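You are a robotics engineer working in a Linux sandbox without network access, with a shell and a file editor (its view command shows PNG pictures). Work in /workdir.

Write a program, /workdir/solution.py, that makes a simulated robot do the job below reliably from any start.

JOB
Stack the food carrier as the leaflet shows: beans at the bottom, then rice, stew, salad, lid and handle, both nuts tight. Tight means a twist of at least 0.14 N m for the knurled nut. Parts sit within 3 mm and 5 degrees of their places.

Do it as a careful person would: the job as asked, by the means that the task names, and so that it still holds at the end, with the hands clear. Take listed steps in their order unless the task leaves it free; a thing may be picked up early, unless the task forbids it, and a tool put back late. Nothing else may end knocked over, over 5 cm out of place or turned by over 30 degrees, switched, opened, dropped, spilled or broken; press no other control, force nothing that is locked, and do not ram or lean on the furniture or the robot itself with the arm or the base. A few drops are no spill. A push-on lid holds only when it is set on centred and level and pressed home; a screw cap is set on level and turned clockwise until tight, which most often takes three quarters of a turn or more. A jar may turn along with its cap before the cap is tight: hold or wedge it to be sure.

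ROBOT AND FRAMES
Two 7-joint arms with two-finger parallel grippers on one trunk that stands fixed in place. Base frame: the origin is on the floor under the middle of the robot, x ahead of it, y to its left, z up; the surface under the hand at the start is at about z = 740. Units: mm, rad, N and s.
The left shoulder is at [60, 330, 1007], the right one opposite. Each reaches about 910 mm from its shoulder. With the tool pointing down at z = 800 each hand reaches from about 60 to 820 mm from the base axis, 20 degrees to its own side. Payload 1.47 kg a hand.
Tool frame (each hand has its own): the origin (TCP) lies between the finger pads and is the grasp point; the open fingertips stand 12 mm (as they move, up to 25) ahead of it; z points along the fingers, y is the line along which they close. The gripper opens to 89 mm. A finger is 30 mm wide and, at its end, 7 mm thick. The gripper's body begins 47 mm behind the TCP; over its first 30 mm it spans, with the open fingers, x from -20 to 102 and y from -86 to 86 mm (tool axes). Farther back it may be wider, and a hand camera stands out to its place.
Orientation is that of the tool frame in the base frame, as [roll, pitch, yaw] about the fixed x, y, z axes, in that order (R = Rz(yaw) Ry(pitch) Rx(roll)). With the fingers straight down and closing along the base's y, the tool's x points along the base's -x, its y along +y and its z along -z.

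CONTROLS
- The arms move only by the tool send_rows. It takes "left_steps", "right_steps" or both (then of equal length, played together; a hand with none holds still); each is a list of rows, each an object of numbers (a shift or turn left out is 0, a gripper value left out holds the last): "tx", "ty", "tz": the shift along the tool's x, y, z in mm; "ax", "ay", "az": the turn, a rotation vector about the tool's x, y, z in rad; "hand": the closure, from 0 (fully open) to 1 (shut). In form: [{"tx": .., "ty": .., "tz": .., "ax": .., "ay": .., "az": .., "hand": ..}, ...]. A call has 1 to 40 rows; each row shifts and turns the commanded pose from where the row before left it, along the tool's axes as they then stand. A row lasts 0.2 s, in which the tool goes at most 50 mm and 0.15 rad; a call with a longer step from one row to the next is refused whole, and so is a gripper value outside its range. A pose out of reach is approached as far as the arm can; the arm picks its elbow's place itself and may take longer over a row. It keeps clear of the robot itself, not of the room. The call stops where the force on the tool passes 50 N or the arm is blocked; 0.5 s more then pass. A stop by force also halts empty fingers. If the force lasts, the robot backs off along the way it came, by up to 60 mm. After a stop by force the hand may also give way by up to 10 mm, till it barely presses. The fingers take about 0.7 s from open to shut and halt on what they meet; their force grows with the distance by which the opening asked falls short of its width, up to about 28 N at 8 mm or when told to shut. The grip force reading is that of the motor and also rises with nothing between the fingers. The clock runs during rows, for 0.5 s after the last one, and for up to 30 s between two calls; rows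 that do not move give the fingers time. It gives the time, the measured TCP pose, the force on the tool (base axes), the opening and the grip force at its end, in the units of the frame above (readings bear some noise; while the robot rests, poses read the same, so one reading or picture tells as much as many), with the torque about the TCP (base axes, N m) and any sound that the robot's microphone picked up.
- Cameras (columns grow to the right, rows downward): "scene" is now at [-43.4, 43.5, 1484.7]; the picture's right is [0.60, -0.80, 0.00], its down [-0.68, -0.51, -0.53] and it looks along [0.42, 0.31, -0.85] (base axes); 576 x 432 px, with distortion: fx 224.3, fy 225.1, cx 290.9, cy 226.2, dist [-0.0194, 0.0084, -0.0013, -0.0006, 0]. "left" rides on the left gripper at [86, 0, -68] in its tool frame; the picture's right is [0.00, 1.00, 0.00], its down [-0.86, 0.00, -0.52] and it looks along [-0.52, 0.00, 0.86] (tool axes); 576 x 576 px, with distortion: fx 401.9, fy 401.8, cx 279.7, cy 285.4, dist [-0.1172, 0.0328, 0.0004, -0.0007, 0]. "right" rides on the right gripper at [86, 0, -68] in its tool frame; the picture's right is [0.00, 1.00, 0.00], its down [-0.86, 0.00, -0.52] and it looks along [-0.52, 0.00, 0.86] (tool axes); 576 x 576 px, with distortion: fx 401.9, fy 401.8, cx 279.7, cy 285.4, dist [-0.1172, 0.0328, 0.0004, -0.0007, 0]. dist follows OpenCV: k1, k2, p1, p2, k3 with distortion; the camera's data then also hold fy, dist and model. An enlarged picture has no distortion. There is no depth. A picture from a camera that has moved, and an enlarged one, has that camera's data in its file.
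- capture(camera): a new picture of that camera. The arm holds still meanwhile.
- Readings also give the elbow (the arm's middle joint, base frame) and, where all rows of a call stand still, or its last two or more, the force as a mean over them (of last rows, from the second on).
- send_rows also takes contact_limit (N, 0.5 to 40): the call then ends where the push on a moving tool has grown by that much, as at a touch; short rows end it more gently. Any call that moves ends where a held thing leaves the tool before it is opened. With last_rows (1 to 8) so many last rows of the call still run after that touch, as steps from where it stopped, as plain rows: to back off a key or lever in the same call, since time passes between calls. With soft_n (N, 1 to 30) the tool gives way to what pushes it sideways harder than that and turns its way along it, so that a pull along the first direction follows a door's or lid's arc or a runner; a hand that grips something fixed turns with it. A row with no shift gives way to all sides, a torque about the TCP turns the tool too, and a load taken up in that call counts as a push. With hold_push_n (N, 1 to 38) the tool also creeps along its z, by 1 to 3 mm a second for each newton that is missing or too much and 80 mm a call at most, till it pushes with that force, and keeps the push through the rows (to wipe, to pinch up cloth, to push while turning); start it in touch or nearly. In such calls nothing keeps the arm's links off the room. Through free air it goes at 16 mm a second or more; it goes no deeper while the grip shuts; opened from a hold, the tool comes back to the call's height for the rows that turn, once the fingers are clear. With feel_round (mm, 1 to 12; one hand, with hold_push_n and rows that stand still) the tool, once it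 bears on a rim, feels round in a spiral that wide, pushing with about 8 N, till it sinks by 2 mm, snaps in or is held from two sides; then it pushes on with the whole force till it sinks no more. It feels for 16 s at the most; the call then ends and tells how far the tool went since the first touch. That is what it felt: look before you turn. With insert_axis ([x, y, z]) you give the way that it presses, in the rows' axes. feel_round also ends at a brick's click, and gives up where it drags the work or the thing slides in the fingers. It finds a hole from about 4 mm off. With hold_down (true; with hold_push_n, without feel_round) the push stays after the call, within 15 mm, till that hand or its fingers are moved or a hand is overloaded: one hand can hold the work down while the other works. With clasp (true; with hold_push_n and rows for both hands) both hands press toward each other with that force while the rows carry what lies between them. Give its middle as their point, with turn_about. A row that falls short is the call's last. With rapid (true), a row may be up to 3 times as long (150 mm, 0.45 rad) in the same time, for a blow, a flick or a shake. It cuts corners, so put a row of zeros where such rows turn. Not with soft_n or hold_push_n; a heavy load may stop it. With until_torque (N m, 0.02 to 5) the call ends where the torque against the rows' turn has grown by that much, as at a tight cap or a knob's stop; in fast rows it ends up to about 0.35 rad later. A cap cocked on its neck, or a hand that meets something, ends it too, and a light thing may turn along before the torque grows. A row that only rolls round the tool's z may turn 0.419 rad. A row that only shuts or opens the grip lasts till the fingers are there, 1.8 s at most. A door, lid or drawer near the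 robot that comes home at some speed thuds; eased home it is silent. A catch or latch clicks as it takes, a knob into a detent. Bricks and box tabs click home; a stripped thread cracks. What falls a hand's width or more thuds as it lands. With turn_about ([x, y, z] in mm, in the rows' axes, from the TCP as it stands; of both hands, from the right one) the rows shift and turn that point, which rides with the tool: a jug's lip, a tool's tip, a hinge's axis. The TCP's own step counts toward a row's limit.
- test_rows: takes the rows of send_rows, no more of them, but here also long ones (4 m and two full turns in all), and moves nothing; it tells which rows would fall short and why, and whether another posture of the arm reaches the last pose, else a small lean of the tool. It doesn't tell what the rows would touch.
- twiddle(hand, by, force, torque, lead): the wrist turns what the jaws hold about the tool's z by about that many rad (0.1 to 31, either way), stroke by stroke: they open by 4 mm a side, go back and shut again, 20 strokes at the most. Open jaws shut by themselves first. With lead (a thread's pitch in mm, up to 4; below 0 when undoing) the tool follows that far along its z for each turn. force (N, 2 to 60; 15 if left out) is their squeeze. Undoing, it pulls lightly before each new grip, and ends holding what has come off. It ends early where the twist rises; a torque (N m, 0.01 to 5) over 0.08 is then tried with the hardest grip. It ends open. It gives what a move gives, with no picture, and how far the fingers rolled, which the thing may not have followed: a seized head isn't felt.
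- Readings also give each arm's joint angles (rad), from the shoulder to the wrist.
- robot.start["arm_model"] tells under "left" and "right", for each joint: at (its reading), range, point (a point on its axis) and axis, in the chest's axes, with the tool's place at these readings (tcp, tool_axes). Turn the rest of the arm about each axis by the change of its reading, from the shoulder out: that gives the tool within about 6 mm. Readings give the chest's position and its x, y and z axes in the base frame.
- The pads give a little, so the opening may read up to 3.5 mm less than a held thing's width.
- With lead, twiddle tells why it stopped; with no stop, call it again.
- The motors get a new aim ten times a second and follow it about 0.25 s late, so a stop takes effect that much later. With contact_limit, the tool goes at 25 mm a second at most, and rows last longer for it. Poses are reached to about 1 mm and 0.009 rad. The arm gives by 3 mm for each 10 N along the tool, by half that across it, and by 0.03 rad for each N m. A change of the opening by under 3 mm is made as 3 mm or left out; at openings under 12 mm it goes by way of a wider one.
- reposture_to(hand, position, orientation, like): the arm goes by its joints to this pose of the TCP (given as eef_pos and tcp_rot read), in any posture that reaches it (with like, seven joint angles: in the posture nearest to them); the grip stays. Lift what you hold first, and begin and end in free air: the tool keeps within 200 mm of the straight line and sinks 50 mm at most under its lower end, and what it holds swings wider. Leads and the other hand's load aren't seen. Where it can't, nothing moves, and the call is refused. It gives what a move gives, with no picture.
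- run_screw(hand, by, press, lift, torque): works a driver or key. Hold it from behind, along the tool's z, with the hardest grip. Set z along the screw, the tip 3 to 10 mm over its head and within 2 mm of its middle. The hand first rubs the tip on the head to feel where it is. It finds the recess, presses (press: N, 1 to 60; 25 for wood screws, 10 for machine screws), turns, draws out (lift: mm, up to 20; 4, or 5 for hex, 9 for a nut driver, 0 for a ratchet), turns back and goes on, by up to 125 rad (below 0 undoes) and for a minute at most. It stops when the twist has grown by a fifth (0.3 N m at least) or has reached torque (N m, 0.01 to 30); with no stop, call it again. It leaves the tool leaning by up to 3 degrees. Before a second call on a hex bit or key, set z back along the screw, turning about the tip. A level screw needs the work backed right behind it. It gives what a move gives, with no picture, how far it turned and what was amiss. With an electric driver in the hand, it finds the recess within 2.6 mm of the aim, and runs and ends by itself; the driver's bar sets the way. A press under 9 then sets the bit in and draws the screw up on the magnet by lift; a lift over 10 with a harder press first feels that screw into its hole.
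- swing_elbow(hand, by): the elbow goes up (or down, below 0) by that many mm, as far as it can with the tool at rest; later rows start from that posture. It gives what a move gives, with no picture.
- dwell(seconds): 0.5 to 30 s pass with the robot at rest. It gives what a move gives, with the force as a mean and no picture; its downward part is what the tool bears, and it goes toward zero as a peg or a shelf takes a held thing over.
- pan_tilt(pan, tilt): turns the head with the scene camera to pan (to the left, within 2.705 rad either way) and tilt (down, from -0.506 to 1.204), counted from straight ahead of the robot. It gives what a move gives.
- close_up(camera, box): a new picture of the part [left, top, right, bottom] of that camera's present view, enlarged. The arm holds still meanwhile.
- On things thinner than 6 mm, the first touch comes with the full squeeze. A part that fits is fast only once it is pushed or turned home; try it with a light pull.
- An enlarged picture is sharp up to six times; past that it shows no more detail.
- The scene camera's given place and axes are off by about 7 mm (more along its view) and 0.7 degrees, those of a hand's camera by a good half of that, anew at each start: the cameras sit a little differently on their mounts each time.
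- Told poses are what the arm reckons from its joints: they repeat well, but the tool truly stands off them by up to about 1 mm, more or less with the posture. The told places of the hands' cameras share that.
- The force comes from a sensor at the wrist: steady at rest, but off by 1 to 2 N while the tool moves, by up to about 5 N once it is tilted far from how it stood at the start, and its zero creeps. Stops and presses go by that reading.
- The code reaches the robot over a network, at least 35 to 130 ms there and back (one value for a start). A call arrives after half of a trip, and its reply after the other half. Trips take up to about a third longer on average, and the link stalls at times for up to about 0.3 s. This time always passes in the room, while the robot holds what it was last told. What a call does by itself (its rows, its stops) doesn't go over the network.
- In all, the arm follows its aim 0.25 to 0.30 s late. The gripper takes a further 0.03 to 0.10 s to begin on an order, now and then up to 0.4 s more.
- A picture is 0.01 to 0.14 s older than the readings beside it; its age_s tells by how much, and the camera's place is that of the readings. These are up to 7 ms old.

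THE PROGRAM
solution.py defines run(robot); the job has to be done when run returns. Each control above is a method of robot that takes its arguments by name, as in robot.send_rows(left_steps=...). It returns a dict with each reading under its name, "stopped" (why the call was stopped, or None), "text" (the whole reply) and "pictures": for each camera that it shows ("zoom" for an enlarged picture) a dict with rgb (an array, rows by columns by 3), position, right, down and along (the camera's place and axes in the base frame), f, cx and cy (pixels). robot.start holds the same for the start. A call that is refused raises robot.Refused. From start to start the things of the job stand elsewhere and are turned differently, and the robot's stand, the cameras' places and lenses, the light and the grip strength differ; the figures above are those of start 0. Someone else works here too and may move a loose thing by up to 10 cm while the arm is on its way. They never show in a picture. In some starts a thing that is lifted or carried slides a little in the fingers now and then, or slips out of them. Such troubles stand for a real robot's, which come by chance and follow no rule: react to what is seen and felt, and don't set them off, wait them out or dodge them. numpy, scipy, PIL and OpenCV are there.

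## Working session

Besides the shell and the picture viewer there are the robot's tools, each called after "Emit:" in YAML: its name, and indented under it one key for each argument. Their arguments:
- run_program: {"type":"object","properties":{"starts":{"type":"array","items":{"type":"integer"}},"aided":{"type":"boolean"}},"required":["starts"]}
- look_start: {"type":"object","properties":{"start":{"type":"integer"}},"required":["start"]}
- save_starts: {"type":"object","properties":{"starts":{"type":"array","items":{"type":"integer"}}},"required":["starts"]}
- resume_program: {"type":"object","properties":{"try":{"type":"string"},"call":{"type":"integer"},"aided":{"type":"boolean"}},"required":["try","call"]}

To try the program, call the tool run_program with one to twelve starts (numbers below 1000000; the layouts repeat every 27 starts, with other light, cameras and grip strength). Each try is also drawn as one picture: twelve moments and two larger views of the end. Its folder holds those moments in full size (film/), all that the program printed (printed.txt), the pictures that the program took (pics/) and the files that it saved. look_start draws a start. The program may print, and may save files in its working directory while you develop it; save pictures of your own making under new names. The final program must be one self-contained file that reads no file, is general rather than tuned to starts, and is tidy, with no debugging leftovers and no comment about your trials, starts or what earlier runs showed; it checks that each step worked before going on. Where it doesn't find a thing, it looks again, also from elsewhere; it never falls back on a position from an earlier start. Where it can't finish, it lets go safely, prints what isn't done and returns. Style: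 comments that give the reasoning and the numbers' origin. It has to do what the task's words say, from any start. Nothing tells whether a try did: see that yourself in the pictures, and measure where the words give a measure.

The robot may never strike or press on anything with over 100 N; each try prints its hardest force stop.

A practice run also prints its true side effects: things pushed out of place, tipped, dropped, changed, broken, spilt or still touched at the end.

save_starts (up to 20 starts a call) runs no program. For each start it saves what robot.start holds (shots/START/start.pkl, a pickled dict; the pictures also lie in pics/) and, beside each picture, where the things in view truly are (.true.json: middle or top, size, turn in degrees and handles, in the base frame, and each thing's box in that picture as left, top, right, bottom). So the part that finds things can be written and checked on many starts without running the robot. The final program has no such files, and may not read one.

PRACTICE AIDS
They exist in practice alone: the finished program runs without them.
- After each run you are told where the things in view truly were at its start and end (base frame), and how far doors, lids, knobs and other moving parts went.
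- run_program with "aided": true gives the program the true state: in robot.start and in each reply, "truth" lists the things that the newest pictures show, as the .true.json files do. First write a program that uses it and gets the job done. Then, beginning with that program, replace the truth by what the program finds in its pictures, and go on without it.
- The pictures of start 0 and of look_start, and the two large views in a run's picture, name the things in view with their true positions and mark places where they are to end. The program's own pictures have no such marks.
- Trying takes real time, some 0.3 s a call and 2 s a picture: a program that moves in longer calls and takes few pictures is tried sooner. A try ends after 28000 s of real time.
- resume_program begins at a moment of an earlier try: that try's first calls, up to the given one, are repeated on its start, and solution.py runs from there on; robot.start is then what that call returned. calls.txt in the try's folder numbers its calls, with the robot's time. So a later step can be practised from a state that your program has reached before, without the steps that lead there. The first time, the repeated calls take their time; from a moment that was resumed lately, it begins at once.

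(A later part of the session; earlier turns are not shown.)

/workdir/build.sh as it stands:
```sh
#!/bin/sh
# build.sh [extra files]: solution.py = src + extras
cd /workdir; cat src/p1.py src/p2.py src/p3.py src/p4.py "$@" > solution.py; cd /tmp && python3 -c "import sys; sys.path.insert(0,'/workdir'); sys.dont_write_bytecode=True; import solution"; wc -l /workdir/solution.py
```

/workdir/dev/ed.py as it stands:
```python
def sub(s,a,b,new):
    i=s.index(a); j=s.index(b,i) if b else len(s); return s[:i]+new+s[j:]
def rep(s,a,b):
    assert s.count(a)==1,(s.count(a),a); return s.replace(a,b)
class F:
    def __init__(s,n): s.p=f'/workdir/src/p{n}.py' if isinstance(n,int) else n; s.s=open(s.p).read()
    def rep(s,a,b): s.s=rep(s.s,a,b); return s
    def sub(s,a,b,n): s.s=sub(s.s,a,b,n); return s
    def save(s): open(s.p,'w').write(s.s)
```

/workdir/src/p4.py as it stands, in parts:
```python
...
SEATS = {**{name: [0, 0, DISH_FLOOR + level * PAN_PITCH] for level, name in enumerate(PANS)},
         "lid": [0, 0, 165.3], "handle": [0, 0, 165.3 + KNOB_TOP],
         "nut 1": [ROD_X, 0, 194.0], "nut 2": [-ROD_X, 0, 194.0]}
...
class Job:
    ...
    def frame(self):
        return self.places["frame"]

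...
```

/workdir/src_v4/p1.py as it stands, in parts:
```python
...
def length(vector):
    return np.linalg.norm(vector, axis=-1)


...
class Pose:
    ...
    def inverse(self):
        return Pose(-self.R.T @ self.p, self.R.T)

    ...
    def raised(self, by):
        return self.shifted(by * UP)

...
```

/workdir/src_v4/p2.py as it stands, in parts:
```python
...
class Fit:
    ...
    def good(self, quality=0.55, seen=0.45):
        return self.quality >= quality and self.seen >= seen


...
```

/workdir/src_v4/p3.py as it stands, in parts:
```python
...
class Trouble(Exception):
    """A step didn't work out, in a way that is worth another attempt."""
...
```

```bash
cd /workdir && awk '{n=substr($0,2,3)+0} n>=212&&n<=232' runs/031_start124/log.txt | cut -c1-260 | grep -v find_tip | sed 's/truth.*lid/truth lid/' | awk '/see_load/{c++; if(c>4 && c<38) next} {print}' | cut -c1-170| head -50; echo; awk '{n=substr($0,2,3)+0} n>=212&&n<=226' runs/031_start130/log.txt | cut -c1-260 | grep -v find_tip | sed 's/truth.*lid/truth lid/' | cut -c1-170| head -40
```

```text
[212   318] send_rows 3  [473.8, 496.1, 818.5] J7 1.328 J56 [0.182, 0.674] F [0.0, -0.4, -0.5] M [0.08, 0.01, 0.01] w 35.5 
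[213   320] send_rows 6 {'contact_limit': 4.0} [474.4, 496.5, 788.0] J7 1.265 J56 [0.269, 0.599] F [-0.2, -0.9, -0.8] M [0.15, -0.02, 0.01] w 35.5 
[214   321] send_rows 1  [474.4, 496.3, 788.2] J7 1.265 J56 [0.269, 0.599] F [-0.2, -0.7, -1.0] M [0.1, -0.03, 0.01] w 35.5 
[215   322] send_rows 1  [474.4, 496.3, 788.2] J7 1.257 J56 [0.269, 0.597] F [0.1, -0.9, -0.8] M [0.21, 0.01, 0.01] w 15.5 
[215   322] >> carry
[216   324] send_rows 5  [473.5, 495.7, 804.1] J7 1.293 J56 [0.218, 0.637] F [-0.1, -0.7, -2.7] M [0.11, -0.02, 0.0] w 15.5 
[217   324]    truth lid(624,423,905,y49,t0) handle(473,496,756,y-75,t0) nut(523,79,740,y12,t0) nut(806,12,740,y61,t0)
[217   324]    fit see_load handle q0.94 s0.68 at [473.2 495.5 756.5] yaw105.1 tilt0.2 d [-0.2 -0.4 -0.6] [-0.3  0.   0.1] ov86
[218   327] send_rows 13  [620.6, 582.3, 805.8] J7 -0.347 J56 [0.18, 0.902] F [0.0, -0.6, 1.4] M [0.04, 0.06, -0.04] w 15.2 
[219   327]    truth lid(624,423,905,y49,t0) handle(614,582,740,y-169,t0) nut(523,79,740,y12,t0) nut(806,12,740,y61,t0)
[219   327]    fit see_load handle q0.23 s0.69 at [621.  582.4 757. ] yaw10.6 tilt0.5 d [ 0.7  0.  -0.9] [-0.2  0.5 -0.1] ov87
[219   327]    fit see_load handle q0.28 s0.68 at [616.4 579.8 756.2] yaw10.6 tilt1.6 d [-3.9 -2.6 -1.7] [-1.2  0.9 -0.1] ov88
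[219   327]    fit see_load handle q0.26 s0.68 at [624.9 583.1 758.8] yaw10.2 tilt0.8 d [-0.3 -0.2  0.8] [ 0.6 -0.5 -0.5] ov89
[219   327]    fit see_load handle q0.22 s0.66 at [614.5 581.  764.4] yaw11.2 tilt5.1 d [2.3 0.1 0.4] [-0.8 -0.9  0.6] ov123
[219   327] PRINT handle: it has slid in the fingers
[219   327] >> set_down
[220   330] send_rows 3 {'contact_limit': 4.0} [620.1, 582.1, 805.9] J7 -0.346 J56 [0.178, 0.901] F [-0.4, -0.8, 3.1] M [0.06, 0.12, 0.06] w 15.2 row 2: TOUCH; 
[220   330] >> let_go
[221   331] send_rows 1  [619.8, 582.3, 804.7] J7 -0.346 J56 [0.18, 0.899] F [-0.2, -0.8, -0.4] M [0.14, -0.04, 0.01] w 35.5 
[222   332] send_rows 4  [619.5, 582.2, 838.5] J7 -0.337 J56 [0.164, 0.967] F [-0.1, -0.7, -0.6] M [0.11, -0.02, 0.01] w 35.5 
[222   332] >> assemble handle
[222   332] >> inspect handle
[222   332] >> measure_rods
[223   336] send_rows 18  [619.4, 447.0, 1010.0] J7 -1.585 J56 [-0.009, 1.309] F [-0.2, -0.8, -0.6] M [0.15, -0.03, 0.02] w 35.5 
[224   336]    truth lid(624,423,905,y49,t0) handle(613,582,740,y-169,t0) nut(523,79,740,y12,t0) nut(806,12,740,y61,t0)
[224   336]    fit measure_rods  q0.90 s1.00 at [624.5 422.6 740. ] yaw10.7 tilt0.0 d [ 0.1 -0.   0. ] [0. 0. 0.] ov124
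[226   336]    frame True [624.5  422.57 740.  ] 10.7
[226   336]    fit inspect handle q0.16 s1.00 at [624.7 424.2 929.2] yaw11.3 tilt0.2 d [0.2 1.6 0.9] [0.  0.2 0.6] ov127
[226   336] << inspect False
[226   336] >> search handle
[227   340] send_rows 15  [537.2, 545.5, 1119.8] J7 0.005 J56 [-0.005, 0.771] F [0.0, -0.7, -0.7] M [0.11, -0.04, 0.06] w 88.5 
[228   340]    truth lid(624,423,905,y49,t0) handle(613,582,740,y-169,t0) nut(523,79,740,y12,t0) nut(806,12,740,y61,t0)
[228   340] >> pick handle
[229   346] send_rows 6  [615.1, 580.6, 989.6] J7 -0.248 J56 [0.016, 1.328] F [-0.2, -0.7, -0.9] M [0.11, -0.03, 0.01] w 36.5 
[230   346]    truth lid(624,423,905,y49,t0) handle(613,582,740,y-169,t0) nut(523,79,740,y12,t0) nut(806,12,740,y61,t0)
[231   347] send_rows 5  [615.0, 581.2, 827.2] J7 -0.253 J56 [0.024, 0.929] F [-0.2, -0.7, -0.7] M [0.12, -0.03, 0.01] w 36.5 
[232   347]    truth lid(624,423,905,y49,t0) handle(613,582,740,y-169,t0) nut(523,79,740,y12,t0) nut(806,12,740,y61,t0)
[232   347]    fit sight_part handle q0.76 s1.00 at [614.  581.2 739.7] yaw10.8 tilt0.0 d [-0.9  0.1 -0.3] [0.  0.  0.2] ov128

[212   306] send_rows 6 {'contact_limit': 4.0} [545.6, 387.8, 786.9] J7 -1.145 J56 [-0.031, 0.63] F [0.7, -0.3, -0.1] M [0.03, 0.1, 0.01] w 35.6 
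[213   307] send_rows 1  [545.5, 387.8, 787.2] J7 -1.145 J56 [-0.031, 0.63] F [0.5, -0.1, -0.2] M [0.01, 0.08, 0.01] w 35.6 
[214   308] send_rows 1  [545.5, 387.8, 787.2] J7 -1.145 J56 [-0.031, 0.63] F [-0.1, 0.0, 0.5] M [0.14, 0.15, 0.07] w 15.7 
[214   308] >> carry
[215   310] send_rows 5  [545.1, 387.6, 803.5] J7 -1.148 J56 [-0.028, 0.672] F [0.4, -0.2, -2.4] M [0.02, 0.06, 0.01] w 15.7 
[216   310]    truth lid(698,370,905,y122,t0) handle(544,387,756,y120,t0) nut(641,-70,740,y96,t0) nut(550,-14,740,y105,t0)
[216   310]    fit see_load handle q0.85 s0.68 at [545.1 388.  756.3] yaw119.8 tilt0.3 d [-0.2  0.4  0.3] [ 0.4  0.1 -0.1] ov118
[217   313] send_rows 12  [650.1, 217.0, 804.4] J7 -1.175 J56 [-0.138, 0.88] F [-0.9, 0.4, 2.9] M [0.02, 0.08, -0.04] w 15.7 
[218   313]    truth lid(698,370,905,y122,t0) handle(648,227,740,y97,t0) nut(641,-70,740,y96,t0) nut(550,-14,740,y105,t0)
[218   313]    fit see_load handle q0.37 s0.68 at [650.  217.5 758.1] yaw96.9 tilt0.3 d [-0.  -0.1  0.5] [-0.2  0.1 -0. ] ov119
[218   313]    fit see_load handle q0.41 s0.69 at [651.6 216.6 758.1] yaw97.1 tilt1.2 d [ 1.6 -1.   0.5] [ 0.7 -1.   0.1] ov120
[218   313]    fit see_load handle q0.39 s0.70 at [651.6 216.4 758.1] yaw97.1 tilt1.1 d [1.  3.8 0.6] [ 0.5 -1.1  0.2] ov121
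[218   313]    fit see_load handle q0.46 s0.66 at [650.1 226.3 755.3] yaw97.0 tilt1.7 d [ 0.7  3.8 -2.2] [ 1.2 -1.2  0.1] ov122
[218   313]    fit see_load handle q0.43 s0.72 at [650.7 215.8 747.9] yaw97.8 tilt0.9 d [ 0.8 -1.7 -3.6] [ 0.4 -1.   0.8] ov123
[218   313]    fit see_load handle q0.37 s0.71 at [651.8 210.4 751.4] yaw97.1 tilt0.6 d [ 1.2 -2.1 -0.2] [-0.  -0.8  0.2] ov124
[218   313]    fit see_load handle q0.88 s0.71 at [648.8 227.4 740.8] yaw97.0 tilt0.2 d [ -0.5   4.9 -10.8] [ 0.1 -0.2  0. ] ov125
[218   313] PRINT handle: it has slid in the fingers
[218   313] >> set_down
[219   315] send_rows 4 {'contact_limit': 4.0} [651.2, 214.4, 804.3] J7 -1.171 J56 [-0.14, 0.88] F [0.3, -0.5, 2.2] M [0.16, 0.03, 0.0] w 15.7 row 3: TOUCH; 
[219   315] >> let_go
[220   316] send_rows 1  [650.7, 214.6, 804.3] J7 -1.169 J56 [-0.138, 0.883] F [0.3, 0.2, -0.3] M [-0.04, 0.05, 0.0] w 36.1 
[221   318] send_rows 4  [650.2, 216.9, 835.9] J7 -1.18 J56 [-0.127, 0.948] F [0.2, -0.3, 0.0] M [0.03, 0.04, 0.01] w 36.1 
[221   318] >> assemble handle
[221   318] >> inspect handle
[221   318] >> measure_rods
[222   322] send_rows 18  [674.9, 368.6, 1008.9] J7 0.037 J56 [0.035, 1.401] F [0.4, -0.4, 0.0] M [0.05, 0.06, 0.0] w 36.1 
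[223   322]    truth lid(698,370,905,y122,t0) handle(648,225,740,y97,t0) nut(641,-70,740,y96,t0) nut(550,-14,740,y105,t0)
[223   322]    fit measure_rods  q0.88 s1.00 at [699.1 369.9 740. ] yaw96.8 tilt0.0 d [ 0.1 -0.1  0. ] [ 0.   0.  -0.1] ov126
[225   322]    frame True [699.23 369.96 740.  ] 96.9
[225   322]    fit inspect handle q0.23 s1.00 at [698.8 368.8 928.3] yaw97.5 tilt0.6 d [-0.4 -1.2 -0. ] [-0.5  0.3  0.6] ov129
[225   322] << inspect False
[225   322] >> search handle
[226   325] send_rows 6  [560.8, 235.9, 1119.7] J7 -0.021 J56 [0.024, 0.782] F [0.8, -0.2, -0.4] M [-0.01, 0.07, 0.01] w 88.5 
```

```bash
cd /workdir && cp -r src src_v5 && cd dev && PYTHONPATH=. python3 - <<'EOF'
from ed import F
f=F(4)
f.rep('''        if not result.good(0.68, 0.2):
            raise Trouble("it doesn't lie in the fingers as it should")''','''        # Dim light hides up to a third of the edges; a wrong pose misses half or more.
        if not result.good(0.57, 0.2):
            raise Trouble("it doesn't lie in the fingers as it should")''')
f.rep('''            # The task's 3 mm and 5 degrees, less what the picture may be off by.  All
            # but the lid only have to be on the rods, which leave them less play than that.
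            pose = self.frame.inverse() @ part.pose
            miss = pose.p - SEATS[name]
            if length(miss[:2]) < (2.4 if name == "lid" else 4.0) and abs(miss[2]) < 2.5 and pose.tilt < 0.06:
                self.stack[name] = pose
''','''            # The task's 3 mm and 5 degrees, less what the picture may be off by.  All
            # but the lid only have to be on the rods, which leave them less play than that.
            # A part can't lie under its seat: a little too low is the picture's error.
            pose = self.frame.inverse() @ part.pose
            miss = pose.p - SEATS[name]
            if length(miss[:2]) < (2.4 if name == "lid" else 4.0) and -6 < miss[2] < 2.5 and pose.tilt < 0.06:
                self.stack[name] = pose.raised(max(0.0, -miss[2]))
''')
f.save()
EOF
cd /workdir && cat src/p3.py && sed -n 1,140p src/p1.py
```

```text
# ---------------------------------------------------------------- the arm
ALOFT = TABLE + 380     # there the hand is over 100 mm above the leaflet, the tallest thing


class Trouble(Exception):
    """A step didn't work out, in a way that is worth another attempt."""


class Arm:
    """One arm, moved by poses of its tool.

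    The tool's turn is told by its roll, the angle from the arm's outward
    direction to the camera's side, and by its lean away from the shoulder.
    """

    # From the arm's model: the TCP lies 247 mm ahead of the wrist and 76 mm
    # beside it, and the arm stretches to 649 mm.  A straight arm settles slowly.
    WRIST_BACK, WRIST_ASIDE, STRETCH = 247.0, 76.0, 641.0
    WRIST_RADIUS = 70.0   # of its housing
    FOLDED = 380.0        # short of its stretch by more, the arm is in its own way
    # The last joint turns 3.05 rad either way; the elbow's swing uses some of it.
    ROLL = 2.6
    ROW_TURN, ROW_ROLL, ROWS = 0.14, 0.41, 40      # just under the limits of send_rows

    def __init__(self, robot, side):
        self.robot, self.side, self.mount = robot, side, Mount()
        self.mirror = 1 if side == "left" else -1
        chest = Pose(robot.start["chest position"], np.transpose(robot.start["chest axes"]))
        self.shoulder = chest.place(robot.start["arm_model"][side]["point"][0])
        self.read(robot.start)
        # Rows are steps from the commanded pose, which is never told: `aim` is
        # the estimate of it, and `fixes` counts the readings that it rests on.
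        self.aim, self.fixes = self.pose, 1
        self.stuck = False

    def read(self, reply):
        def reading(name):
            return np.array(reply[f"{self.side}_{name}"])
        self.pose = Pose(reading("eef_pos"), Rotation.from_euler("xyz", reading("tcp_rot")).as_matrix())
        self.force, self.moment = reading("force"), reading("moment")
        self.opening = float(reading("grip_width"))
        self.forearm_joint = reading("joint angles")[4]
        self.last_joint = reading("joint angles")[6] * self.mirror
        return reply["stopped"]

    # Geometry.
    def azimuth(self, point):
        return bearing(point - self.shoulder)

    def at(self, azimuth, radius, z):
        return self.shoulder * [1, 1, 0] + radius * heading(azimuth) + z * UP

    def posed(self, point, roll=0.0, lean=0.0):
        azimuth = self.azimuth(point)
        return Pose(point, turn(-lean * heading(azimuth + np.pi / 2)) @ turn_z(azimuth + roll) @ DOWN)

    def parked(self):
        """A pose high up and close in, out of the other arm's way."""
        roll = np.clip(self.attitude(self.aim)[0], -self.ROLL, self.ROLL)
        return self.posed(self.at(0.1, 280, ALOFT - 20), roll)

    def attitude(self, pose):
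        """The tool's roll, and its swing: the turn from straight down, in axes that roll along."""
        axis = np.cross(-UP, pose.R[:, 2])
        swing = axis * pose.tilt / max(length(axis), 1e-9)
        yaw = bearing(turn(-swing) @ pose.R[:, 0])
        return wrap(yaw - self.azimuth(pose.p)), swing @ turn_z(yaw)

    def wrist(self, pose):
        """The middle of the wrist: behind the tool, and beside it toward the shoulder."""
        side = heading(bearing(pose.local(self.shoulder)))
        return pose.place(self.WRIST_ASIDE * side - self.WRIST_BACK * UP)

    def slack(self, pose):
        """By how much the arm could stretch farther at this pose."""
        return self.STRETCH - length(self.wrist(pose) - self.shoulder)

    def can_take(self, pose):
        return 0 <= self.slack(pose) <= self.FOLDED and abs(self.attitude(pose)[0]) <= self.ROLL

    def drawn_in(self, pose, more=0.0):
        """The pose, brought as much nearer as the arm needs to reach it."""
        inward = -heading(self.azimuth(pose.p))
        while self.slack(pose) < 0 and apart(pose.p, self.shoulder) > 300:
            pose = pose.shifted(2 * inward)
        return pose.shifted(more * inward)

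    def between(self, start, end, step):
        """A pose a row, on a straight line.

        The wrist rolls the way that is open to it, and a level load stays level.
        """
        (roll, swing), (end_roll, end_swing) = self.attitude(start), self.attitude(end)
        if length(turn_vector(start.R.T @ self.aim.R)) < 0.1:
            # Half a turn is the same either way round; the joint tells which it is.
            roll = self.last_joint + wrap(roll - self.last_joint)
        yaw = roll + self.azimuth(start.p)
        by = end_roll + self.azimuth(end.p) - yaw
        if abs(wrap(by)) < 0.1 and abs(roll) > self.ROLL:
            by = wrap(by)
        count = int(np.ceil(max(length(end.p - start.p) / step, 1e-3,
                                np.hypot(by, length(end_swing - swing)) / self.ROW_TURN)))
        return [Pose(start.p + share * (end.p - start.p),
                     turn_z(yaw + share * by) @ turn(swing + share * (end_swing - swing)) @ DOWN)
                for share in np.arange(1, count + 1) / count]

    def through(self, corners, step):
        """A pose a row, from corner to corner."""
        way = []
        for start, end in zip(corners, corners[1:]):
            if length(start.step_to(end)) > 1e-6:
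                # A row at rest keeps the lagging arm from cutting the corner.
                way += way[-1:] + self.between(start, end, step)
        return way

    # Motion.
    def rows(self, poses, opening=None):
        rows = []
        for before, after in zip([self.aim] + poses, poses):
            step = before.inverse() @ after
            rows.append(dict(zip(("tx", "ty", "tz", "ax", "ay", "az"),
                                 np.round([*step.p, *turn_vector(step.R)], 6).tolist())))
            if opening is not None:
                rows[-1]["hand"] = 1 - opening / FULL_OPENING
        return rows

    def follow(self, poses, opening=None, **stops):
        """Go through the poses; True if one of the stops asked for ended the way."""
        for first in range(0, len(poses), self.ROWS):
            some = poses[first:first + self.ROWS]
            rows = {self.side + "_steps": self.rows(some, opening)}
            stopped = self.read(self.robot.send_rows(**rows, **stops))
            if not stopped:
                self.aim = some[-1]
                continue
            if "row's line" in stopped:
                self.aim = self.nearest_on([self.aim] + some)
            else:
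                self.aim, self.fixes = self.pose, 1
            if "asked" not in stopped:
                raise Trouble(stopped.split(";")[0])
            return True
        return False

    def nearest_on(self, way):
        """The pose on this way that is nearest to the tool."""
        weights, best = np.repeat([1.0, 100.0], 3) ** 2, []      # a rad counts as 100 mm
        for before, after in zip(way, way[1:]):
            step, gone = before.step_to(after), before.step_to(self.pose)
            share = np.clip(gone * step @ weights / max(step ** 2 @ weights, 1e-9), 0, 1)
            best.append(((gone - share * step) ** 2 @ weights, before.nudged(share * step)))
        return min(best, key=lambda pair: pair[0])[1]

    def go(self, goal, step=35.0, opening=None):
        self.run(self.between(self.aim, goal, step), opening)

    def run(self, poses, opening=None):
        """Go through free air, and make sure of arriving."""
        goal = poses[-1]
        # The arm lags by 0.3 s: a row at rest lets it arrive before a picture.
        self.follow(poses + [goal], opening)
        for _ in range(3):
            miss = self.pose.step_to(goal)
            if length(miss[:3]) < 4 and length(miss[3:]) < 0.03:
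                return
            self.rest(1.0)
            self.aim, self.fixes = self.pose, 1
            self.follow(self.between(self.aim, goal, 20.0) + [goal])
        self.aim, self.stuck = self.pose, True
        raise Trouble("the arm doesn't get to its aim")

    def unwind(self):
        """Take the usual posture again if the arm is stuck or its wrist has flipped over.

        It can flip where the hand leans into line with the forearm, and that
        uses up the range of the last joint.  The hand swings, so it rises first.
        """
        if abs(self.forearm_joint) < 1.8 and not self.stuck:
            return
        self.follow(self.between(self.aim, self.drawn_in(self.aim.at_height(ALOFT)), 30.0))
        azimuth = self.azimuth(self.pose.p)
        goal = self.posed(self.at(azimuth, 440, ALOFT), lean=0.54)
        if self.pose.p[2] > ALOFT - 130:
            try:
                self.read(self.robot.reposture_to(
                    hand=self.side, position=goal.p.tolist(),
                    orientation=Rotation.from_matrix(goal.R).as_euler("xyz").tolist(),
                    like=[-azimuth * self.mirror, -0.3, 0, 1.6, 0, 1.0, 0]))      # elbow up, no twist
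            except self.robot.Refused as refusal:
                print(f"the arm keeps its posture: {refusal}")
        self.aim, self.fixes, self.stuck = self.pose, 1, False

    def feel(self, goal, step, force):
        """Go gently toward a pose; True if the tool met something."""
        return self.follow(self.between(self.aim, goal, step), contact_limit=force)

    def spin(self, roll, step=ROW_ROLL, **stops):
        """Turn the tool about its own z to this roll."""
        by = self.attitude(self.aim)[0] - roll
        count = int(abs(by) / step) + 1
        poses = [self.aim @ Pose([0, 0, 0], turn_z(by * (row + 1) / count)) for row in range(count)]
        return self.follow(poses + poses[-1:], **stops)

    def grip(self, opening):
        self.follow([self.aim], opening)

    def rest(self, seconds):
        self.read(self.robot.dwell(seconds=seconds))

    def look(self):
        picture = self.robot.capture(camera=self.side)["pictures"][self.side]
        view = View(picture, self.mount, self.pose, self.opening)
        # The tool stops up to 1 mm off its aim, now here, now there.  Chasing
        # that would double it, so the aim follows the mean of the last few.
        self.pose, self.fixes = view.tool, min(self.fixes + 1, 4)
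        self.aim = self.aim.nudged(self.aim.step_to(self.pose) / self.fixes)
        return view

    def close_up(self, view, point):
        """The part of the present view round this point, enlarged four times."""
        half = len(view.rgb) // 8
        u, v = np.clip(view.project(point), half, len(view.rgb) - half).astype(int).tolist()
        reply = self.robot.close_up(camera=self.side, box=[u - half, v - half, u + half, v + half])
        return CloseUp(reply["pictures"]["zoom"], view)
"""Stack the food carrier: four pans, lid, handle and two knurled nuts.

The left hand does the work and its camera does all the measuring: the parts'
outlines are matched to the edges in its pictures.  Units are mm, rad and N.
"""
import cv2
import numpy as np
from scipy.spatial.transform import Rotation

# ---------------------------------------------------------------- the parts
# Sizes of the parts, measured in enlarged pictures.  A part's origin is the
# middle of its underside; its x runs through the two holes or rods.
TABLE = 740.0                     # height of the top, from the task
RIM_IN, RIM_OUT = 55.35, 58.0     # radii of the rim, of pans and dish alike
PAN_HEIGHT, EAR_TOP = 46.0, 39.2
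FOOD_TOP = 28.0                   # the food lies 18 mm under the rim
DISH_FLOOR, DISH_RIM = 5.0, 11.0
PAN_PITCH = 40.0                  # a pan's foot sinks 6 mm into the one below
ROD_X, ROD_RADIUS, ROD_TOP = 72.0, 3.0, 206.0
HOLE_RADIUS = 4.5                 # so a hole has 1.5 mm of play on a rod
LID_RADIUS, LID_EDGE, LID_FACE = 58.9, 8.0, 10.5
KNOB_RADIUS, KNOB_TOP = 21.0, 23.0
STRAP_END, STRAP_TOP = 86.0, 5.0
BAR_Z, BAR_RADIUS, BAR_END = 40.3, 7.9, 36.0
POST_X, POST_RADIUS = 29.0, 3.0   # the handle's bar stands on two posts
NUT_RADIUS, NUT_TOP, NUT_SHOULDER = 12.3, 16.0, 4.0
# The leaflet is an A3 sheet that leans back from its foot, on a prop.
LEAFLET_SIDE, LEAFLET_RIDGE, LEAFLET_PROP = 210.0, np.array([134.0, 0, 265.0]), 193.0
PANS = ("beans", "rice", "stew", "salad")                       # bottom first
# How far over a part's underside its holes begin.
HOLE_Z = {**{name: EAR_TOP - 3 for name in PANS}, "handle": 0.0, "nut": 0.0}

# ---------------------------------------------------------------- geometry
UP = np.array([0.0, 0.0, 1.0])
DOWN = np.diag([1.0, -1.0, -1.0])     # fingers down, camera toward the base's x


def turn(vector):
    return Rotation.from_rotvec(vector).as_matrix()


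def turn_vector(matrix):
    return Rotation.from_matrix(matrix).as_rotvec()


def turn_z(angle):
    c, s = np.cos(angle), np.sin(angle)
    return np.array([[c, -s, 0.0], [s, c, 0.0], [0.0, 0.0, 1.0]])


def heading(angle):
    return np.array([np.cos(angle), np.sin(angle), 0.0])


def bearing(vector):
    return float(np.arctan2(vector[1], vector[0]))


def wrap(angle, period=2 * np.pi):
    return (angle + period / 2) % period - period / 2


def length(vector):
    return np.linalg.norm(vector, axis=-1)


def apart(a, b):
    """Distance of two points as seen from above."""
    return length(np.asarray(a)[..., :2] - np.asarray(b)[..., :2])


class Pose:
    """A place p and axes R (as columns)."""

    def __init__(self, p, R):
        self.p, self.R = np.array(p, float), np.array(R, float)

    def __matmul__(self, other):
        return Pose(self.place(other.p), self.R @ other.R)

    def inverse(self):
        return Pose(-self.R.T @ self.p, self.R.T)

    def place(self, points):
        return np.asarray(points, float) @ self.R.T + self.p

    def local(self, points):
        return (np.asarray(points, float) - self.p) @ self.R

    def shifted(self, by):
        return Pose(self.p + by, self.R)

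    def raised(self, by):
        return self.shifted(by * UP)

    def backed(self, by):
        """Drawn back along its own z."""
        return self.shifted(-by * self.R[:, 2])

    def at_height(self, z):
        return self.raised(z - self.p[2])

    def nudged(self, step):
        """Shifted by step[:3] and turned in place by step[3:], in base axes."""
        return Pose(self.p + step[:3], turn(step[3:]) @ self.R)

    def step_to(self, other):
        return np.append(other.p - self.p, turn_vector(other.R @ self.R.T))

    @property
    def yaw(self):
        return bearing(self.R[:, 0])

    @property
    def tilt(self):
        """Angle between the z axis and the plumb line, up or down."""
        return float(np.arccos(min(1.0, abs(self.R[2, 2]))))


def standing(xy, yaw=0.0, z=TABLE):
    return Pose([xy[0], xy[1], z], turn_z(yaw))


# A handle that has fallen over rests on an edge of its strap and on its bar,
# which here lies over the origin.
ON_ITS_SIDE = Pose([0, 39.9, 13.6], turn([np.radians(98), 0, 0]))


def has_fallen(pose):
    return pose.tilt > 1.0


# ---------------------------------------------------------------- outlines
# An outline is a list of points on a part's edges with their tangents, as an
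# array of n x 2 x 3.  It depends on the eye's place (in the part's frame),
# since round things show another silhouette from each side.
def arc(centre, radius, count, start=0.0, end=2 * np.pi):
    a = start + (end - start) * (np.arange(count) + 0.5) / count
    c, s, zero = np.cos(a), np.sin(a), 0 * a
    return np.stack([centre + radius * np.stack([c, s, zero], 1),
```

```bash
cd /workdir/dev && PYTHONPATH=. python3 - <<'EOF'
from ed import F
f=F(4)
f.rep('''        # Dim light hides up to a third of the edges; a wrong pose misses half or more.
''','''        # Dim light may hide a third of the edges even where the pose is right.
''')
f.save()
EOF
cd /workdir && ./build.sh && grep -nE "truth|hook|open\(|pickle|import " solution.py
```

```text
1981 /workdir/solution.py
6:import cv2
7:import numpy as np
8:from scipy.spatial.transform import Rotation
```

Emit:
run_program:
  starts: [200,201,202,203,204,205,206,207,208,209,210,211]

```text
start 200: the program ran to its end; ended at 629 s after 446 calls; force stops 0; side effects: none; picture: runs/032_start200/film.png
truly, at the start (base frame, mm): carrier frame middle [692.0, 372.0, 843.0], turned -82.0 degrees; black bean pan middle [505.0, 133.0, 763.0], turned 121.0 degrees; white rice pan middle [715.0, 598.0, 763.0], turned -82.0 degrees; red stew pan middle [563.0, 640.0, 763.0], turned -84.0 degrees; green salad pan middle [704.0, 177.0, 763.0], turned -92.0 degrees; carrier lid middle [794.0, 793.0, 751.0], turned -24.0 degrees; carrying handle middle [559.0, 443.0, 764.0], turned -97.0 degrees; knurled nut middle [531.0, -26.0, 748.0], turned -110.0 degrees; knurled nut middle [715.0, 6.0, 748.0], turned 163.0 degrees
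truly, at the end (base frame, mm): carrier frame middle [692.0, 373.0, 843.0], turned -82.0 degrees; black bean pan middle [692.0, 373.0, 768.0], turned 98.0 degrees; white rice pan middle [692.0, 373.0, 808.0], turned -82.0 degrees; red stew pan middle [693.0, 372.0, 848.0], turned -82.0 degrees; green salad pan middle [692.0, 373.0, 888.0], turned -82.0 degrees; carrier lid middle [692.0, 372.0, 916.0], turned -7.0 degrees; carrying handle middle [693.0, 373.0, 952.0], turned -82.0 degrees; knurled nut middle [682.0, 444.0, 942.0], turned -64.0 degrees; knurled nut middle [702.0, 301.0, 942.0], turned -81.0 degrees
The carrier is stacked and both nuts are tight.

start 201: the program ran to its end; ended at 688 s after 493 calls; force stops 0; side effects: none; picture: runs/032_start201/film.png
truly, at the start (base frame, mm): carrier frame middle [710.0, 313.0, 843.0], turned 110.0 degrees; black bean pan middle [535.0, 132.0, 763.0], turned -97.0 degrees; white rice pan middle [714.0, 542.0, 763.0], turned -77.0 degrees; red stew pan middle [543.0, 621.0, 763.0], turned -86.0 degrees; green salad pan middle [694.0, 109.0, 763.0], turned -92.0 degrees; carrier lid middle [730.0, 743.0, 751.0], turned 24.0 degrees; carrying handle middle [550.0, 369.0, 764.0], turned -117.0 degrees; knurled nut middle [682.0, -14.0, 748.0], turned 66.0 degrees; knurled nut middle [763.0, -52.0, 748.0], turned 43.0 degrees
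truly, at the end (base frame, mm): carrier frame middle [701.0, 314.0, 843.0], turned 109.0 degrees; black bean pan middle [699.0, 314.0, 768.0], turned -71.0 degrees; white rice pan middle [701.0, 315.0, 808.0], turned -71.0 degrees; red stew pan middle [700.0, 314.0, 848.0], turned -71.0 degrees; green salad pan middle [701.0, 314.0, 888.0], turned -71.0 degrees; carrier lid middle [700.0, 314.0, 916.0], turned -57.0 degrees; carrying handle middle [701.0, 315.0, 952.0], turned -71.0 degrees; knurled nut middle [677.0, 382.0, 942.0], turned 99.0 degrees; knurled nut middle [724.0, 246.0, 942.0], turned 18.0 degrees
beans: stopped in row 5 (left hand): the held thing left the tool
handle: it has slid in the fingers
The carrier is stacked and both nuts are tight.

start 202: the program ran to its end; ended at 343 s after 221 calls; force stops 0; side effects: none; picture: runs/032_start202/film.png
truly, at the start (base frame, mm): carrier frame middle [683.0, 377.0, 843.0], turned -2.0 degrees; black bean pan middle [545.0, 134.0, 763.0], turned 80.0 degrees; white rice pan middle [723.0, 588.0, 763.0], turned -86.0 degrees; red stew pan middle [545.0, 601.0, 763.0], turned 87.0 degrees; green salad pan middle [714.0, 192.0, 763.0], turned 85.0 degrees; carrier lid middle [684.0, 854.0, 751.0], turned -43.0 degrees; carrying handle middle [517.0, 373.0, 764.0], turned -79.0 degrees; knurled nut middle [656.0, 68.0, 748.0], turned -174.0 degrees; knurled nut middle [681.0, -39.0, 748.0], turned -3.0 degrees
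truly, at the end (base frame, mm): carrier frame middle [661.0, 377.0, 843.0], turned -2.0 degrees; black bean pan middle [659.0, 377.0, 768.0], turned 178.0 degrees; white rice pan middle [660.0, 378.0, 808.0], turned 178.0 degrees; red stew pan middle [660.0, 379.0, 848.0], turned -2.0 degrees; green salad pan middle [661.0, 377.0, 888.0], turned 178.0 degrees; carrier lid middle [660.0, 377.0, 916.0], turned -79.0 degrees; carrying handle middle [680.0, 266.0, 750.0], turned -21.0 degrees; knurled nut middle [656.0, 68.0, 748.0], turned -174.0 degrees; knurled nut middle [681.0, -39.0, 748.0], turned -3.0 degrees
salad: stopped in row 7 (left hand): the held thing left the tool
handle: stopped in row 10 (left hand): the held thing left the tool
handle: it is out of reach
handle: it is out of reach
handle: it is out of reach
handle: it is out of reach
handle: it is out of reach
handle: it is out of reach
handle: it is out of reach
handle: it is out of reach
handle: it is out of reach
Not done: handle, nut 1, nut 2

start 203: the program ran to its end; ended at 713 s after 527 calls; force stops 0; side effects: none; picture: runs/032_start203/film.png
truly, at the start (base frame, mm): carrier frame middle [678.0, 321.0, 843.0], turned -95.0 degrees; black bean pan middle [540.0, 10.0, 763.0], turned 111.0 degrees; white rice pan middle [735.0, 525.0, 763.0], turned -91.0 degrees; red stew pan middle [573.0, 564.0, 763.0], turned -86.0 degrees; green salad pan middle [728.0, 91.0, 763.0], turned -90.0 degrees; carrier lid middle [609.0, 805.0, 751.0], turned -161.0 degrees; carrying handle middle [517.0, 320.0, 764.0], turned -87.0 degrees; knurled nut middle [719.0, -165.0, 748.0], turned 29.0 degrees; knurled nut middle [860.0, 39.0, 748.0], turned -159.0 degrees
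truly, at the end (base frame, mm): carrier frame middle [678.0, 320.0, 843.0], turned -95.0 degrees; black bean pan middle [679.0, 318.0, 768.0], turned 85.0 degrees; white rice pan middle [678.0, 318.0, 808.0], turned -96.0 degrees; red stew pan middle [678.0, 319.0, 848.0], turned -95.0 degrees; green salad pan middle [679.0, 319.0, 888.0], turned -95.0 degrees; carrier lid middle [679.0, 319.0, 916.0], turned -157.0 degrees; carrying handle middle [679.0, 319.0, 952.0], turned -95.0 degrees; knurled nut middle [672.0, 248.0, 942.0], turned 63.0 degrees; knurled nut middle [685.0, 391.0, 942.0], turned -87.0 degrees
rice: stopped in row 6 (left hand): the held thing left the tool
rice: stopped in row 4 (left hand): the held thing left the tool
stew: stopped in row 9 (left hand): the held thing left the tool
The carrier is stacked and both nuts are tight.

start 204: the program ran to its end; ended at 648 s after 443 calls; force stops 0; side effects: none; picture: runs/032_start204/film.png
truly, at the start (base frame, mm): carrier frame middle [664.0, 437.0, 843.0], turned 66.0 degrees; black bean pan middle [565.0, 199.0, 763.0], turned -84.0 degrees; white rice pan middle [709.0, 651.0, 763.0], turned -89.0 degrees; red stew pan middle [525.0, 644.0, 763.0], turned -92.0 degrees; green salad pan middle [710.0, 215.0, 763.0], turned -90.0 degrees; carrier lid middle [561.0, 841.0, 751.0], turned 39.0 degrees; carrying handle middle [531.0, 401.0, 764.0], turned -93.0 degrees; knurled nut middle [571.0, 71.0, 748.0], turned 95.0 degrees; knurled nut middle [637.0, 0.0, 748.0], turned 29.0 degrees
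truly, at the end (base frame, mm): carrier frame middle [664.0, 438.0, 843.0], turned 64.0 degrees; black bean pan middle [665.0, 437.0, 768.0], turned -116.0 degrees; white rice pan middle [663.0, 437.0, 808.0], turned -116.0 degrees; red stew pan middle [664.0, 437.0, 848.0], turned -116.0 degrees; green salad pan middle [664.0, 437.0, 888.0], turned -116.0 degrees; carrier lid middle [664.0, 438.0, 916.0], turned -2.0 degrees; carrying handle middle [664.0, 437.0, 952.0], turned -116.0 degrees; knurled nut middle [632.0, 373.0, 942.0], turned 127.0 degrees; knurled nut middle [696.0, 502.0, 942.0], turned 73.0 degrees
beans: stopped in row 5 (left hand): the held thing left the tool
rice: the arm doesn't get to its aim
The carrier is stacked and both nuts are tight.

start 205: the program ran to its end; ended at 677 s after 452 calls; force stops 0; side effects: none; picture: runs/032_start205/film.png
truly, at the start (base frame, mm): carrier frame middle [624.0, 423.0, 843.0], turned 10.0 degrees; black bean pan middle [507.0, 233.0, 763.0], turned -83.0 degrees; white rice pan middle [667.0, 634.0, 763.0], turned -91.0 degrees; red stew pan middle [500.0, 799.0, 763.0], turned 65.0 degrees; green salad pan middle [663.0, 206.0, 763.0], turned -87.0 degrees; carrier lid middle [713.0, 891.0, 751.0], turned 80.0 degrees; carrying handle middle [473.0, 496.0, 764.0], turned -75.0 degrees; knurled nut middle [523.0, 79.0, 748.0], turned 12.0 degrees; knurled nut middle [806.0, 12.0, 748.0], turned 61.0 degrees; food carrier leaflet middle [842.0, 432.0, 873.0], turned -91.0 degrees
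truly, at the end (base frame, mm): carrier frame middle [624.0, 423.0, 843.0], turned 11.0 degrees; black bean pan middle [624.0, 424.0, 768.0], turned 11.0 degrees; white rice pan middle [625.0, 422.0, 808.0], turned -169.0 degrees; red stew pan middle [625.0, 423.0, 848.0], turned 11.0 degrees; green salad pan middle [624.0, 425.0, 888.0], turned 11.0 degrees; carrier lid middle [624.0, 425.0, 916.0], turned 49.0 degrees; carrying handle middle [624.0, 424.0, 952.0], turned -169.0 degrees; knurled nut middle [553.0, 410.0, 942.0], turned 53.0 degrees; knurled nut middle [695.0, 436.0, 942.0], turned 93.0 degrees
The carrier is stacked and both nuts are tight.

start 206: the program ran to its end; ended at 651 s after 450 calls; force stops 0; side effects: none; picture: runs/032_start206/film.png
truly, at the start (base frame, mm): carrier frame middle [522.0, 489.0, 843.0], turned 92.0 degrees; black bean pan middle [443.0, 274.0, 763.0], turned -87.0 degrees; white rice pan middle [610.0, 695.0, 763.0], turned -90.0 degrees; red stew pan middle [457.0, 749.0, 763.0], turned -78.0 degrees; green salad pan middle [587.0, 249.0, 763.0], turned 96.0 degrees; carrier lid middle [657.0, 925.0, 751.0], turned -168.0 degrees; carrying handle middle [398.0, 516.0, 764.0], turned -96.0 degrees; knurled nut middle [418.0, 122.0, 748.0], turned 80.0 degrees; knurled nut middle [606.0, 56.0, 748.0], turned 112.0 degrees
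truly, at the end (base frame, mm): carrier frame middle [521.0, 488.0, 843.0], turned 90.0 degrees; black bean pan middle [521.0, 488.0, 768.0], turned -90.0 degrees; white rice pan middle [522.0, 489.0, 808.0], turned -90.0 degrees; red stew pan middle [522.0, 489.0, 848.0], turned -90.0 degrees; green salad pan middle [521.0, 489.0, 888.0], turned 90.0 degrees; carrier lid middle [521.0, 489.0, 916.0], turned -118.0 degrees; carrying handle middle [520.0, 488.0, 952.0], turned -90.0 degrees; knurled nut middle [521.0, 416.0, 942.0], turned 119.0 degrees
lid: stopped in row 10 (left hand): the held thing left the tool
lid: it has slid in the fingers
The carrier is stacked and both nuts are tight.

start 207: the program ran to its end; ended at 655 s after 449 calls; force stops 0; side effects: none; picture: runs/032_start207/film.png
truly, at the start (base frame, mm): carrier frame middle [711.0, 398.0, 843.0], turned -90.0 degrees; black bean pan middle [530.0, 131.0, 763.0], turned -111.0 degrees; white rice pan middle [707.0, 602.0, 763.0], turned -88.0 degrees; red stew pan middle [538.0, 578.0, 763.0], turned -82.0 degrees; green salad pan middle [697.0, 136.0, 763.0], turned -86.0 degrees; carrier lid middle [659.0, 827.0, 751.0], turned -142.0 degrees; carrying handle middle [571.0, 376.0, 764.0], turned -120.0 degrees; knurled nut middle [511.0, -68.0, 748.0], turned -53.0 degrees; knurled nut middle [752.0, -15.0, 748.0], turned -97.0 degrees
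truly, at the end (base frame, mm): carrier frame middle [712.0, 398.0, 843.0], turned -90.0 degrees; black bean pan middle [713.0, 397.0, 768.0], turned -90.0 degrees; white rice pan middle [713.0, 399.0, 808.0], turned -90.0 degrees; red stew pan middle [713.0, 397.0, 848.0], turned -90.0 degrees; green salad pan middle [712.0, 397.0, 888.0], turned -90.0 degrees; carrier lid middle [713.0, 397.0, 916.0], turned -130.0 degrees; carrying handle middle [712.0, 398.0, 952.0], turned -90.0 degrees; knurled nut middle [712.0, 326.0, 942.0], turned -13.0 degrees; knurled nut middle [712.0, 470.0, 942.0], turned 32.0 degrees
The carrier is stacked and both nuts are tight.

start 208: the program ran to its end; ended at 631 s after 463 calls; force stops 0; side effects: none; picture: runs/032_start208/film.png
truly, at the start (base frame, mm): carrier frame middle [695.0, 331.0, 843.0], turned -57.0 degrees; black bean pan middle [573.0, 65.0, 763.0], turned -89.0 degrees; white rice pan middle [724.0, 539.0, 763.0], turned -89.0 degrees; red stew pan middle [535.0, 665.0, 763.0], turned 46.0 degrees; green salad pan middle [714.0, 107.0, 763.0], turned -84.0 degrees; carrier lid middle [800.0, 759.0, 751.0], turned 35.0 degrees; carrying handle middle [540.0, 396.0, 764.0], turned -103.0 degrees; knurled nut middle [659.0, -66.0, 748.0], turned 153.0 degrees; knurled nut middle [814.0, -58.0, 748.0], turned 133.0 degrees
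truly, at the end (base frame, mm): carrier frame middle [690.0, 331.0, 843.0], turned -58.0 degrees; black bean pan middle [689.0, 331.0, 768.0], turned -58.0 degrees; white rice pan middle [691.0, 330.0, 808.0], turned -58.0 degrees; red stew pan middle [692.0, 331.0, 848.0], turned -58.0 degrees; green salad pan middle [692.0, 331.0, 888.0], turned -58.0 degrees; carrier lid middle [691.0, 331.0, 916.0], turned 4.0 degrees; carrying handle middle [691.0, 330.0, 952.0], turned -58.0 degrees; knurled nut middle [728.0, 270.0, 942.0], turned -179.0 degrees; knurled nut middle [652.0, 392.0, 942.0], turned 120.0 degrees
truly, parts that move: can flattener lever turns from 0 (shut) to 78 (open) degrees: -0 at the start, -0 to -0 on the way, -0 at the end
The carrier is stacked and both nuts are tight.

start 209: the program ran to its end; ended at 659 s after 437 calls; force stops 0; side effects: none; picture: runs/032_start209/film.png
truly, at the start (base frame, mm): carrier frame middle [648.0, 413.0, 843.0], turned 108.0 degrees; black bean pan middle [484.0, 190.0, 763.0], turned 2.0 degrees; white rice pan middle [659.0, 624.0, 763.0], turned -76.0 degrees; red stew pan middle [496.0, 694.0, 763.0], turned -91.0 degrees; green salad pan middle [648.0, 189.0, 763.0], turned -90.0 degrees; carrier lid middle [700.0, 823.0, 751.0], turned -23.0 degrees; carrying handle middle [453.0, 481.0, 764.0], turned -94.0 degrees; knurled nut middle [643.0, 66.0, 748.0], turned 169.0 degrees; knurled nut middle [677.0, -15.0, 748.0], turned -19.0 degrees
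truly, at the end (base frame, mm): carrier frame middle [648.0, 412.0, 843.0], turned 107.0 degrees; black bean pan middle [648.0, 411.0, 768.0], turned 106.0 degrees; white rice pan middle [648.0, 413.0, 808.0], turned -73.0 degrees; red stew pan middle [649.0, 412.0, 848.0], turned -74.0 degrees; green salad pan middle [648.0, 413.0, 888.0], turned -73.0 degrees; carrier lid middle [648.0, 412.0, 916.0], turned -100.0 degrees; carrying handle middle [648.0, 413.0, 952.0], turned -74.0 degrees; knurled nut middle [668.0, 343.0, 942.0], turned -166.0 degrees; knurled nut middle [627.0, 481.0, 942.0], turned 24.0 degrees
rice: it isn't where it was
The carrier is stacked and both nuts are tight.

start 210: the program ran to its end; ended at 625 s after 443 calls; force stops 0; side effects: none; picture: runs/032_start210/film.png
truly, at the start (base frame, mm): carrier frame middle [534.0, 539.0, 843.0], turned 23.0 degrees; black bean pan middle [377.0, 306.0, 763.0], turned 1.0 degrees; white rice pan middle [565.0, 778.0, 763.0], turned -83.0 degrees; red stew pan middle [366.0, 797.0, 763.0], turned -138.0 degrees; green salad pan middle [549.0, 263.0, 763.0], turned -95.0 degrees; carrier lid middle [506.0, 991.0, 751.0], turned 63.0 degrees; carrying handle middle [365.0, 524.0, 764.0], turned -98.0 degrees; knurled nut middle [406.0, 216.0, 748.0], turned 95.0 degrees; knurled nut middle [654.0, 92.0, 748.0], turned 16.0 degrees
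truly, at the end (base frame, mm): carrier frame middle [534.0, 538.0, 843.0], turned 23.0 degrees; black bean pan middle [534.0, 538.0, 768.0], turned 23.0 degrees; white rice pan middle [534.0, 539.0, 808.0], turned -157.0 degrees; red stew pan middle [534.0, 538.0, 848.0], turned -157.0 degrees; green salad pan middle [534.0, 538.0, 888.0], turned 23.0 degrees; carrier lid middle [534.0, 537.0, 916.0], turned 31.0 degrees; carrying handle middle [534.0, 538.0, 952.0], turned -158.0 degrees; knurled nut middle [467.0, 510.0, 942.0], turned 138.0 degrees; knurled nut middle [600.0, 566.0, 942.0], turned 61.0 degrees
The carrier is stacked and both nuts are tight.

start 211: the program ran to its end; ended at 639 s after 436 calls; force stops 0; side effects: none; picture: runs/032_start211/film.png
truly, at the start (base frame, mm): carrier frame middle [698.0, 370.0, 843.0], turned -83.0 degrees; black bean pan middle [526.0, 148.0, 763.0], turned -67.0 degrees; white rice pan middle [701.0, 596.0, 763.0], turned -107.0 degrees; red stew pan middle [506.0, 607.0, 763.0], turned -93.0 degrees; green salad pan middle [706.0, 168.0, 763.0], turned -95.0 degrees; carrier lid middle [613.0, 811.0, 751.0], turned -155.0 degrees; carrying handle middle [544.0, 387.0, 764.0], turned 120.0 degrees; knurled nut middle [641.0, -70.0, 748.0], turned 96.0 degrees; knurled nut middle [550.0, -14.0, 748.0], turned 105.0 degrees
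truly, at the end (base frame, mm): carrier frame middle [698.0, 371.0, 843.0], turned -85.0 degrees; black bean pan middle [698.0, 372.0, 768.0], turned -85.0 degrees; white rice pan middle [698.0, 371.0, 808.0], turned -84.0 degrees; red stew pan middle [697.0, 371.0, 848.0], turned -85.0 degrees; green salad pan middle [698.0, 371.0, 888.0], turned -85.0 degrees; carrier lid middle [698.0, 371.0, 916.0], turned 124.0 degrees; carrying handle middle [698.0, 371.0, 952.0], turned 95.0 degrees; knurled nut middle [704.0, 299.0, 942.0], turned 129.0 degrees; knurled nut middle [691.0, 443.0, 942.0], turned 149.0 degrees
The carrier is stacked and both nuts are tight.
```

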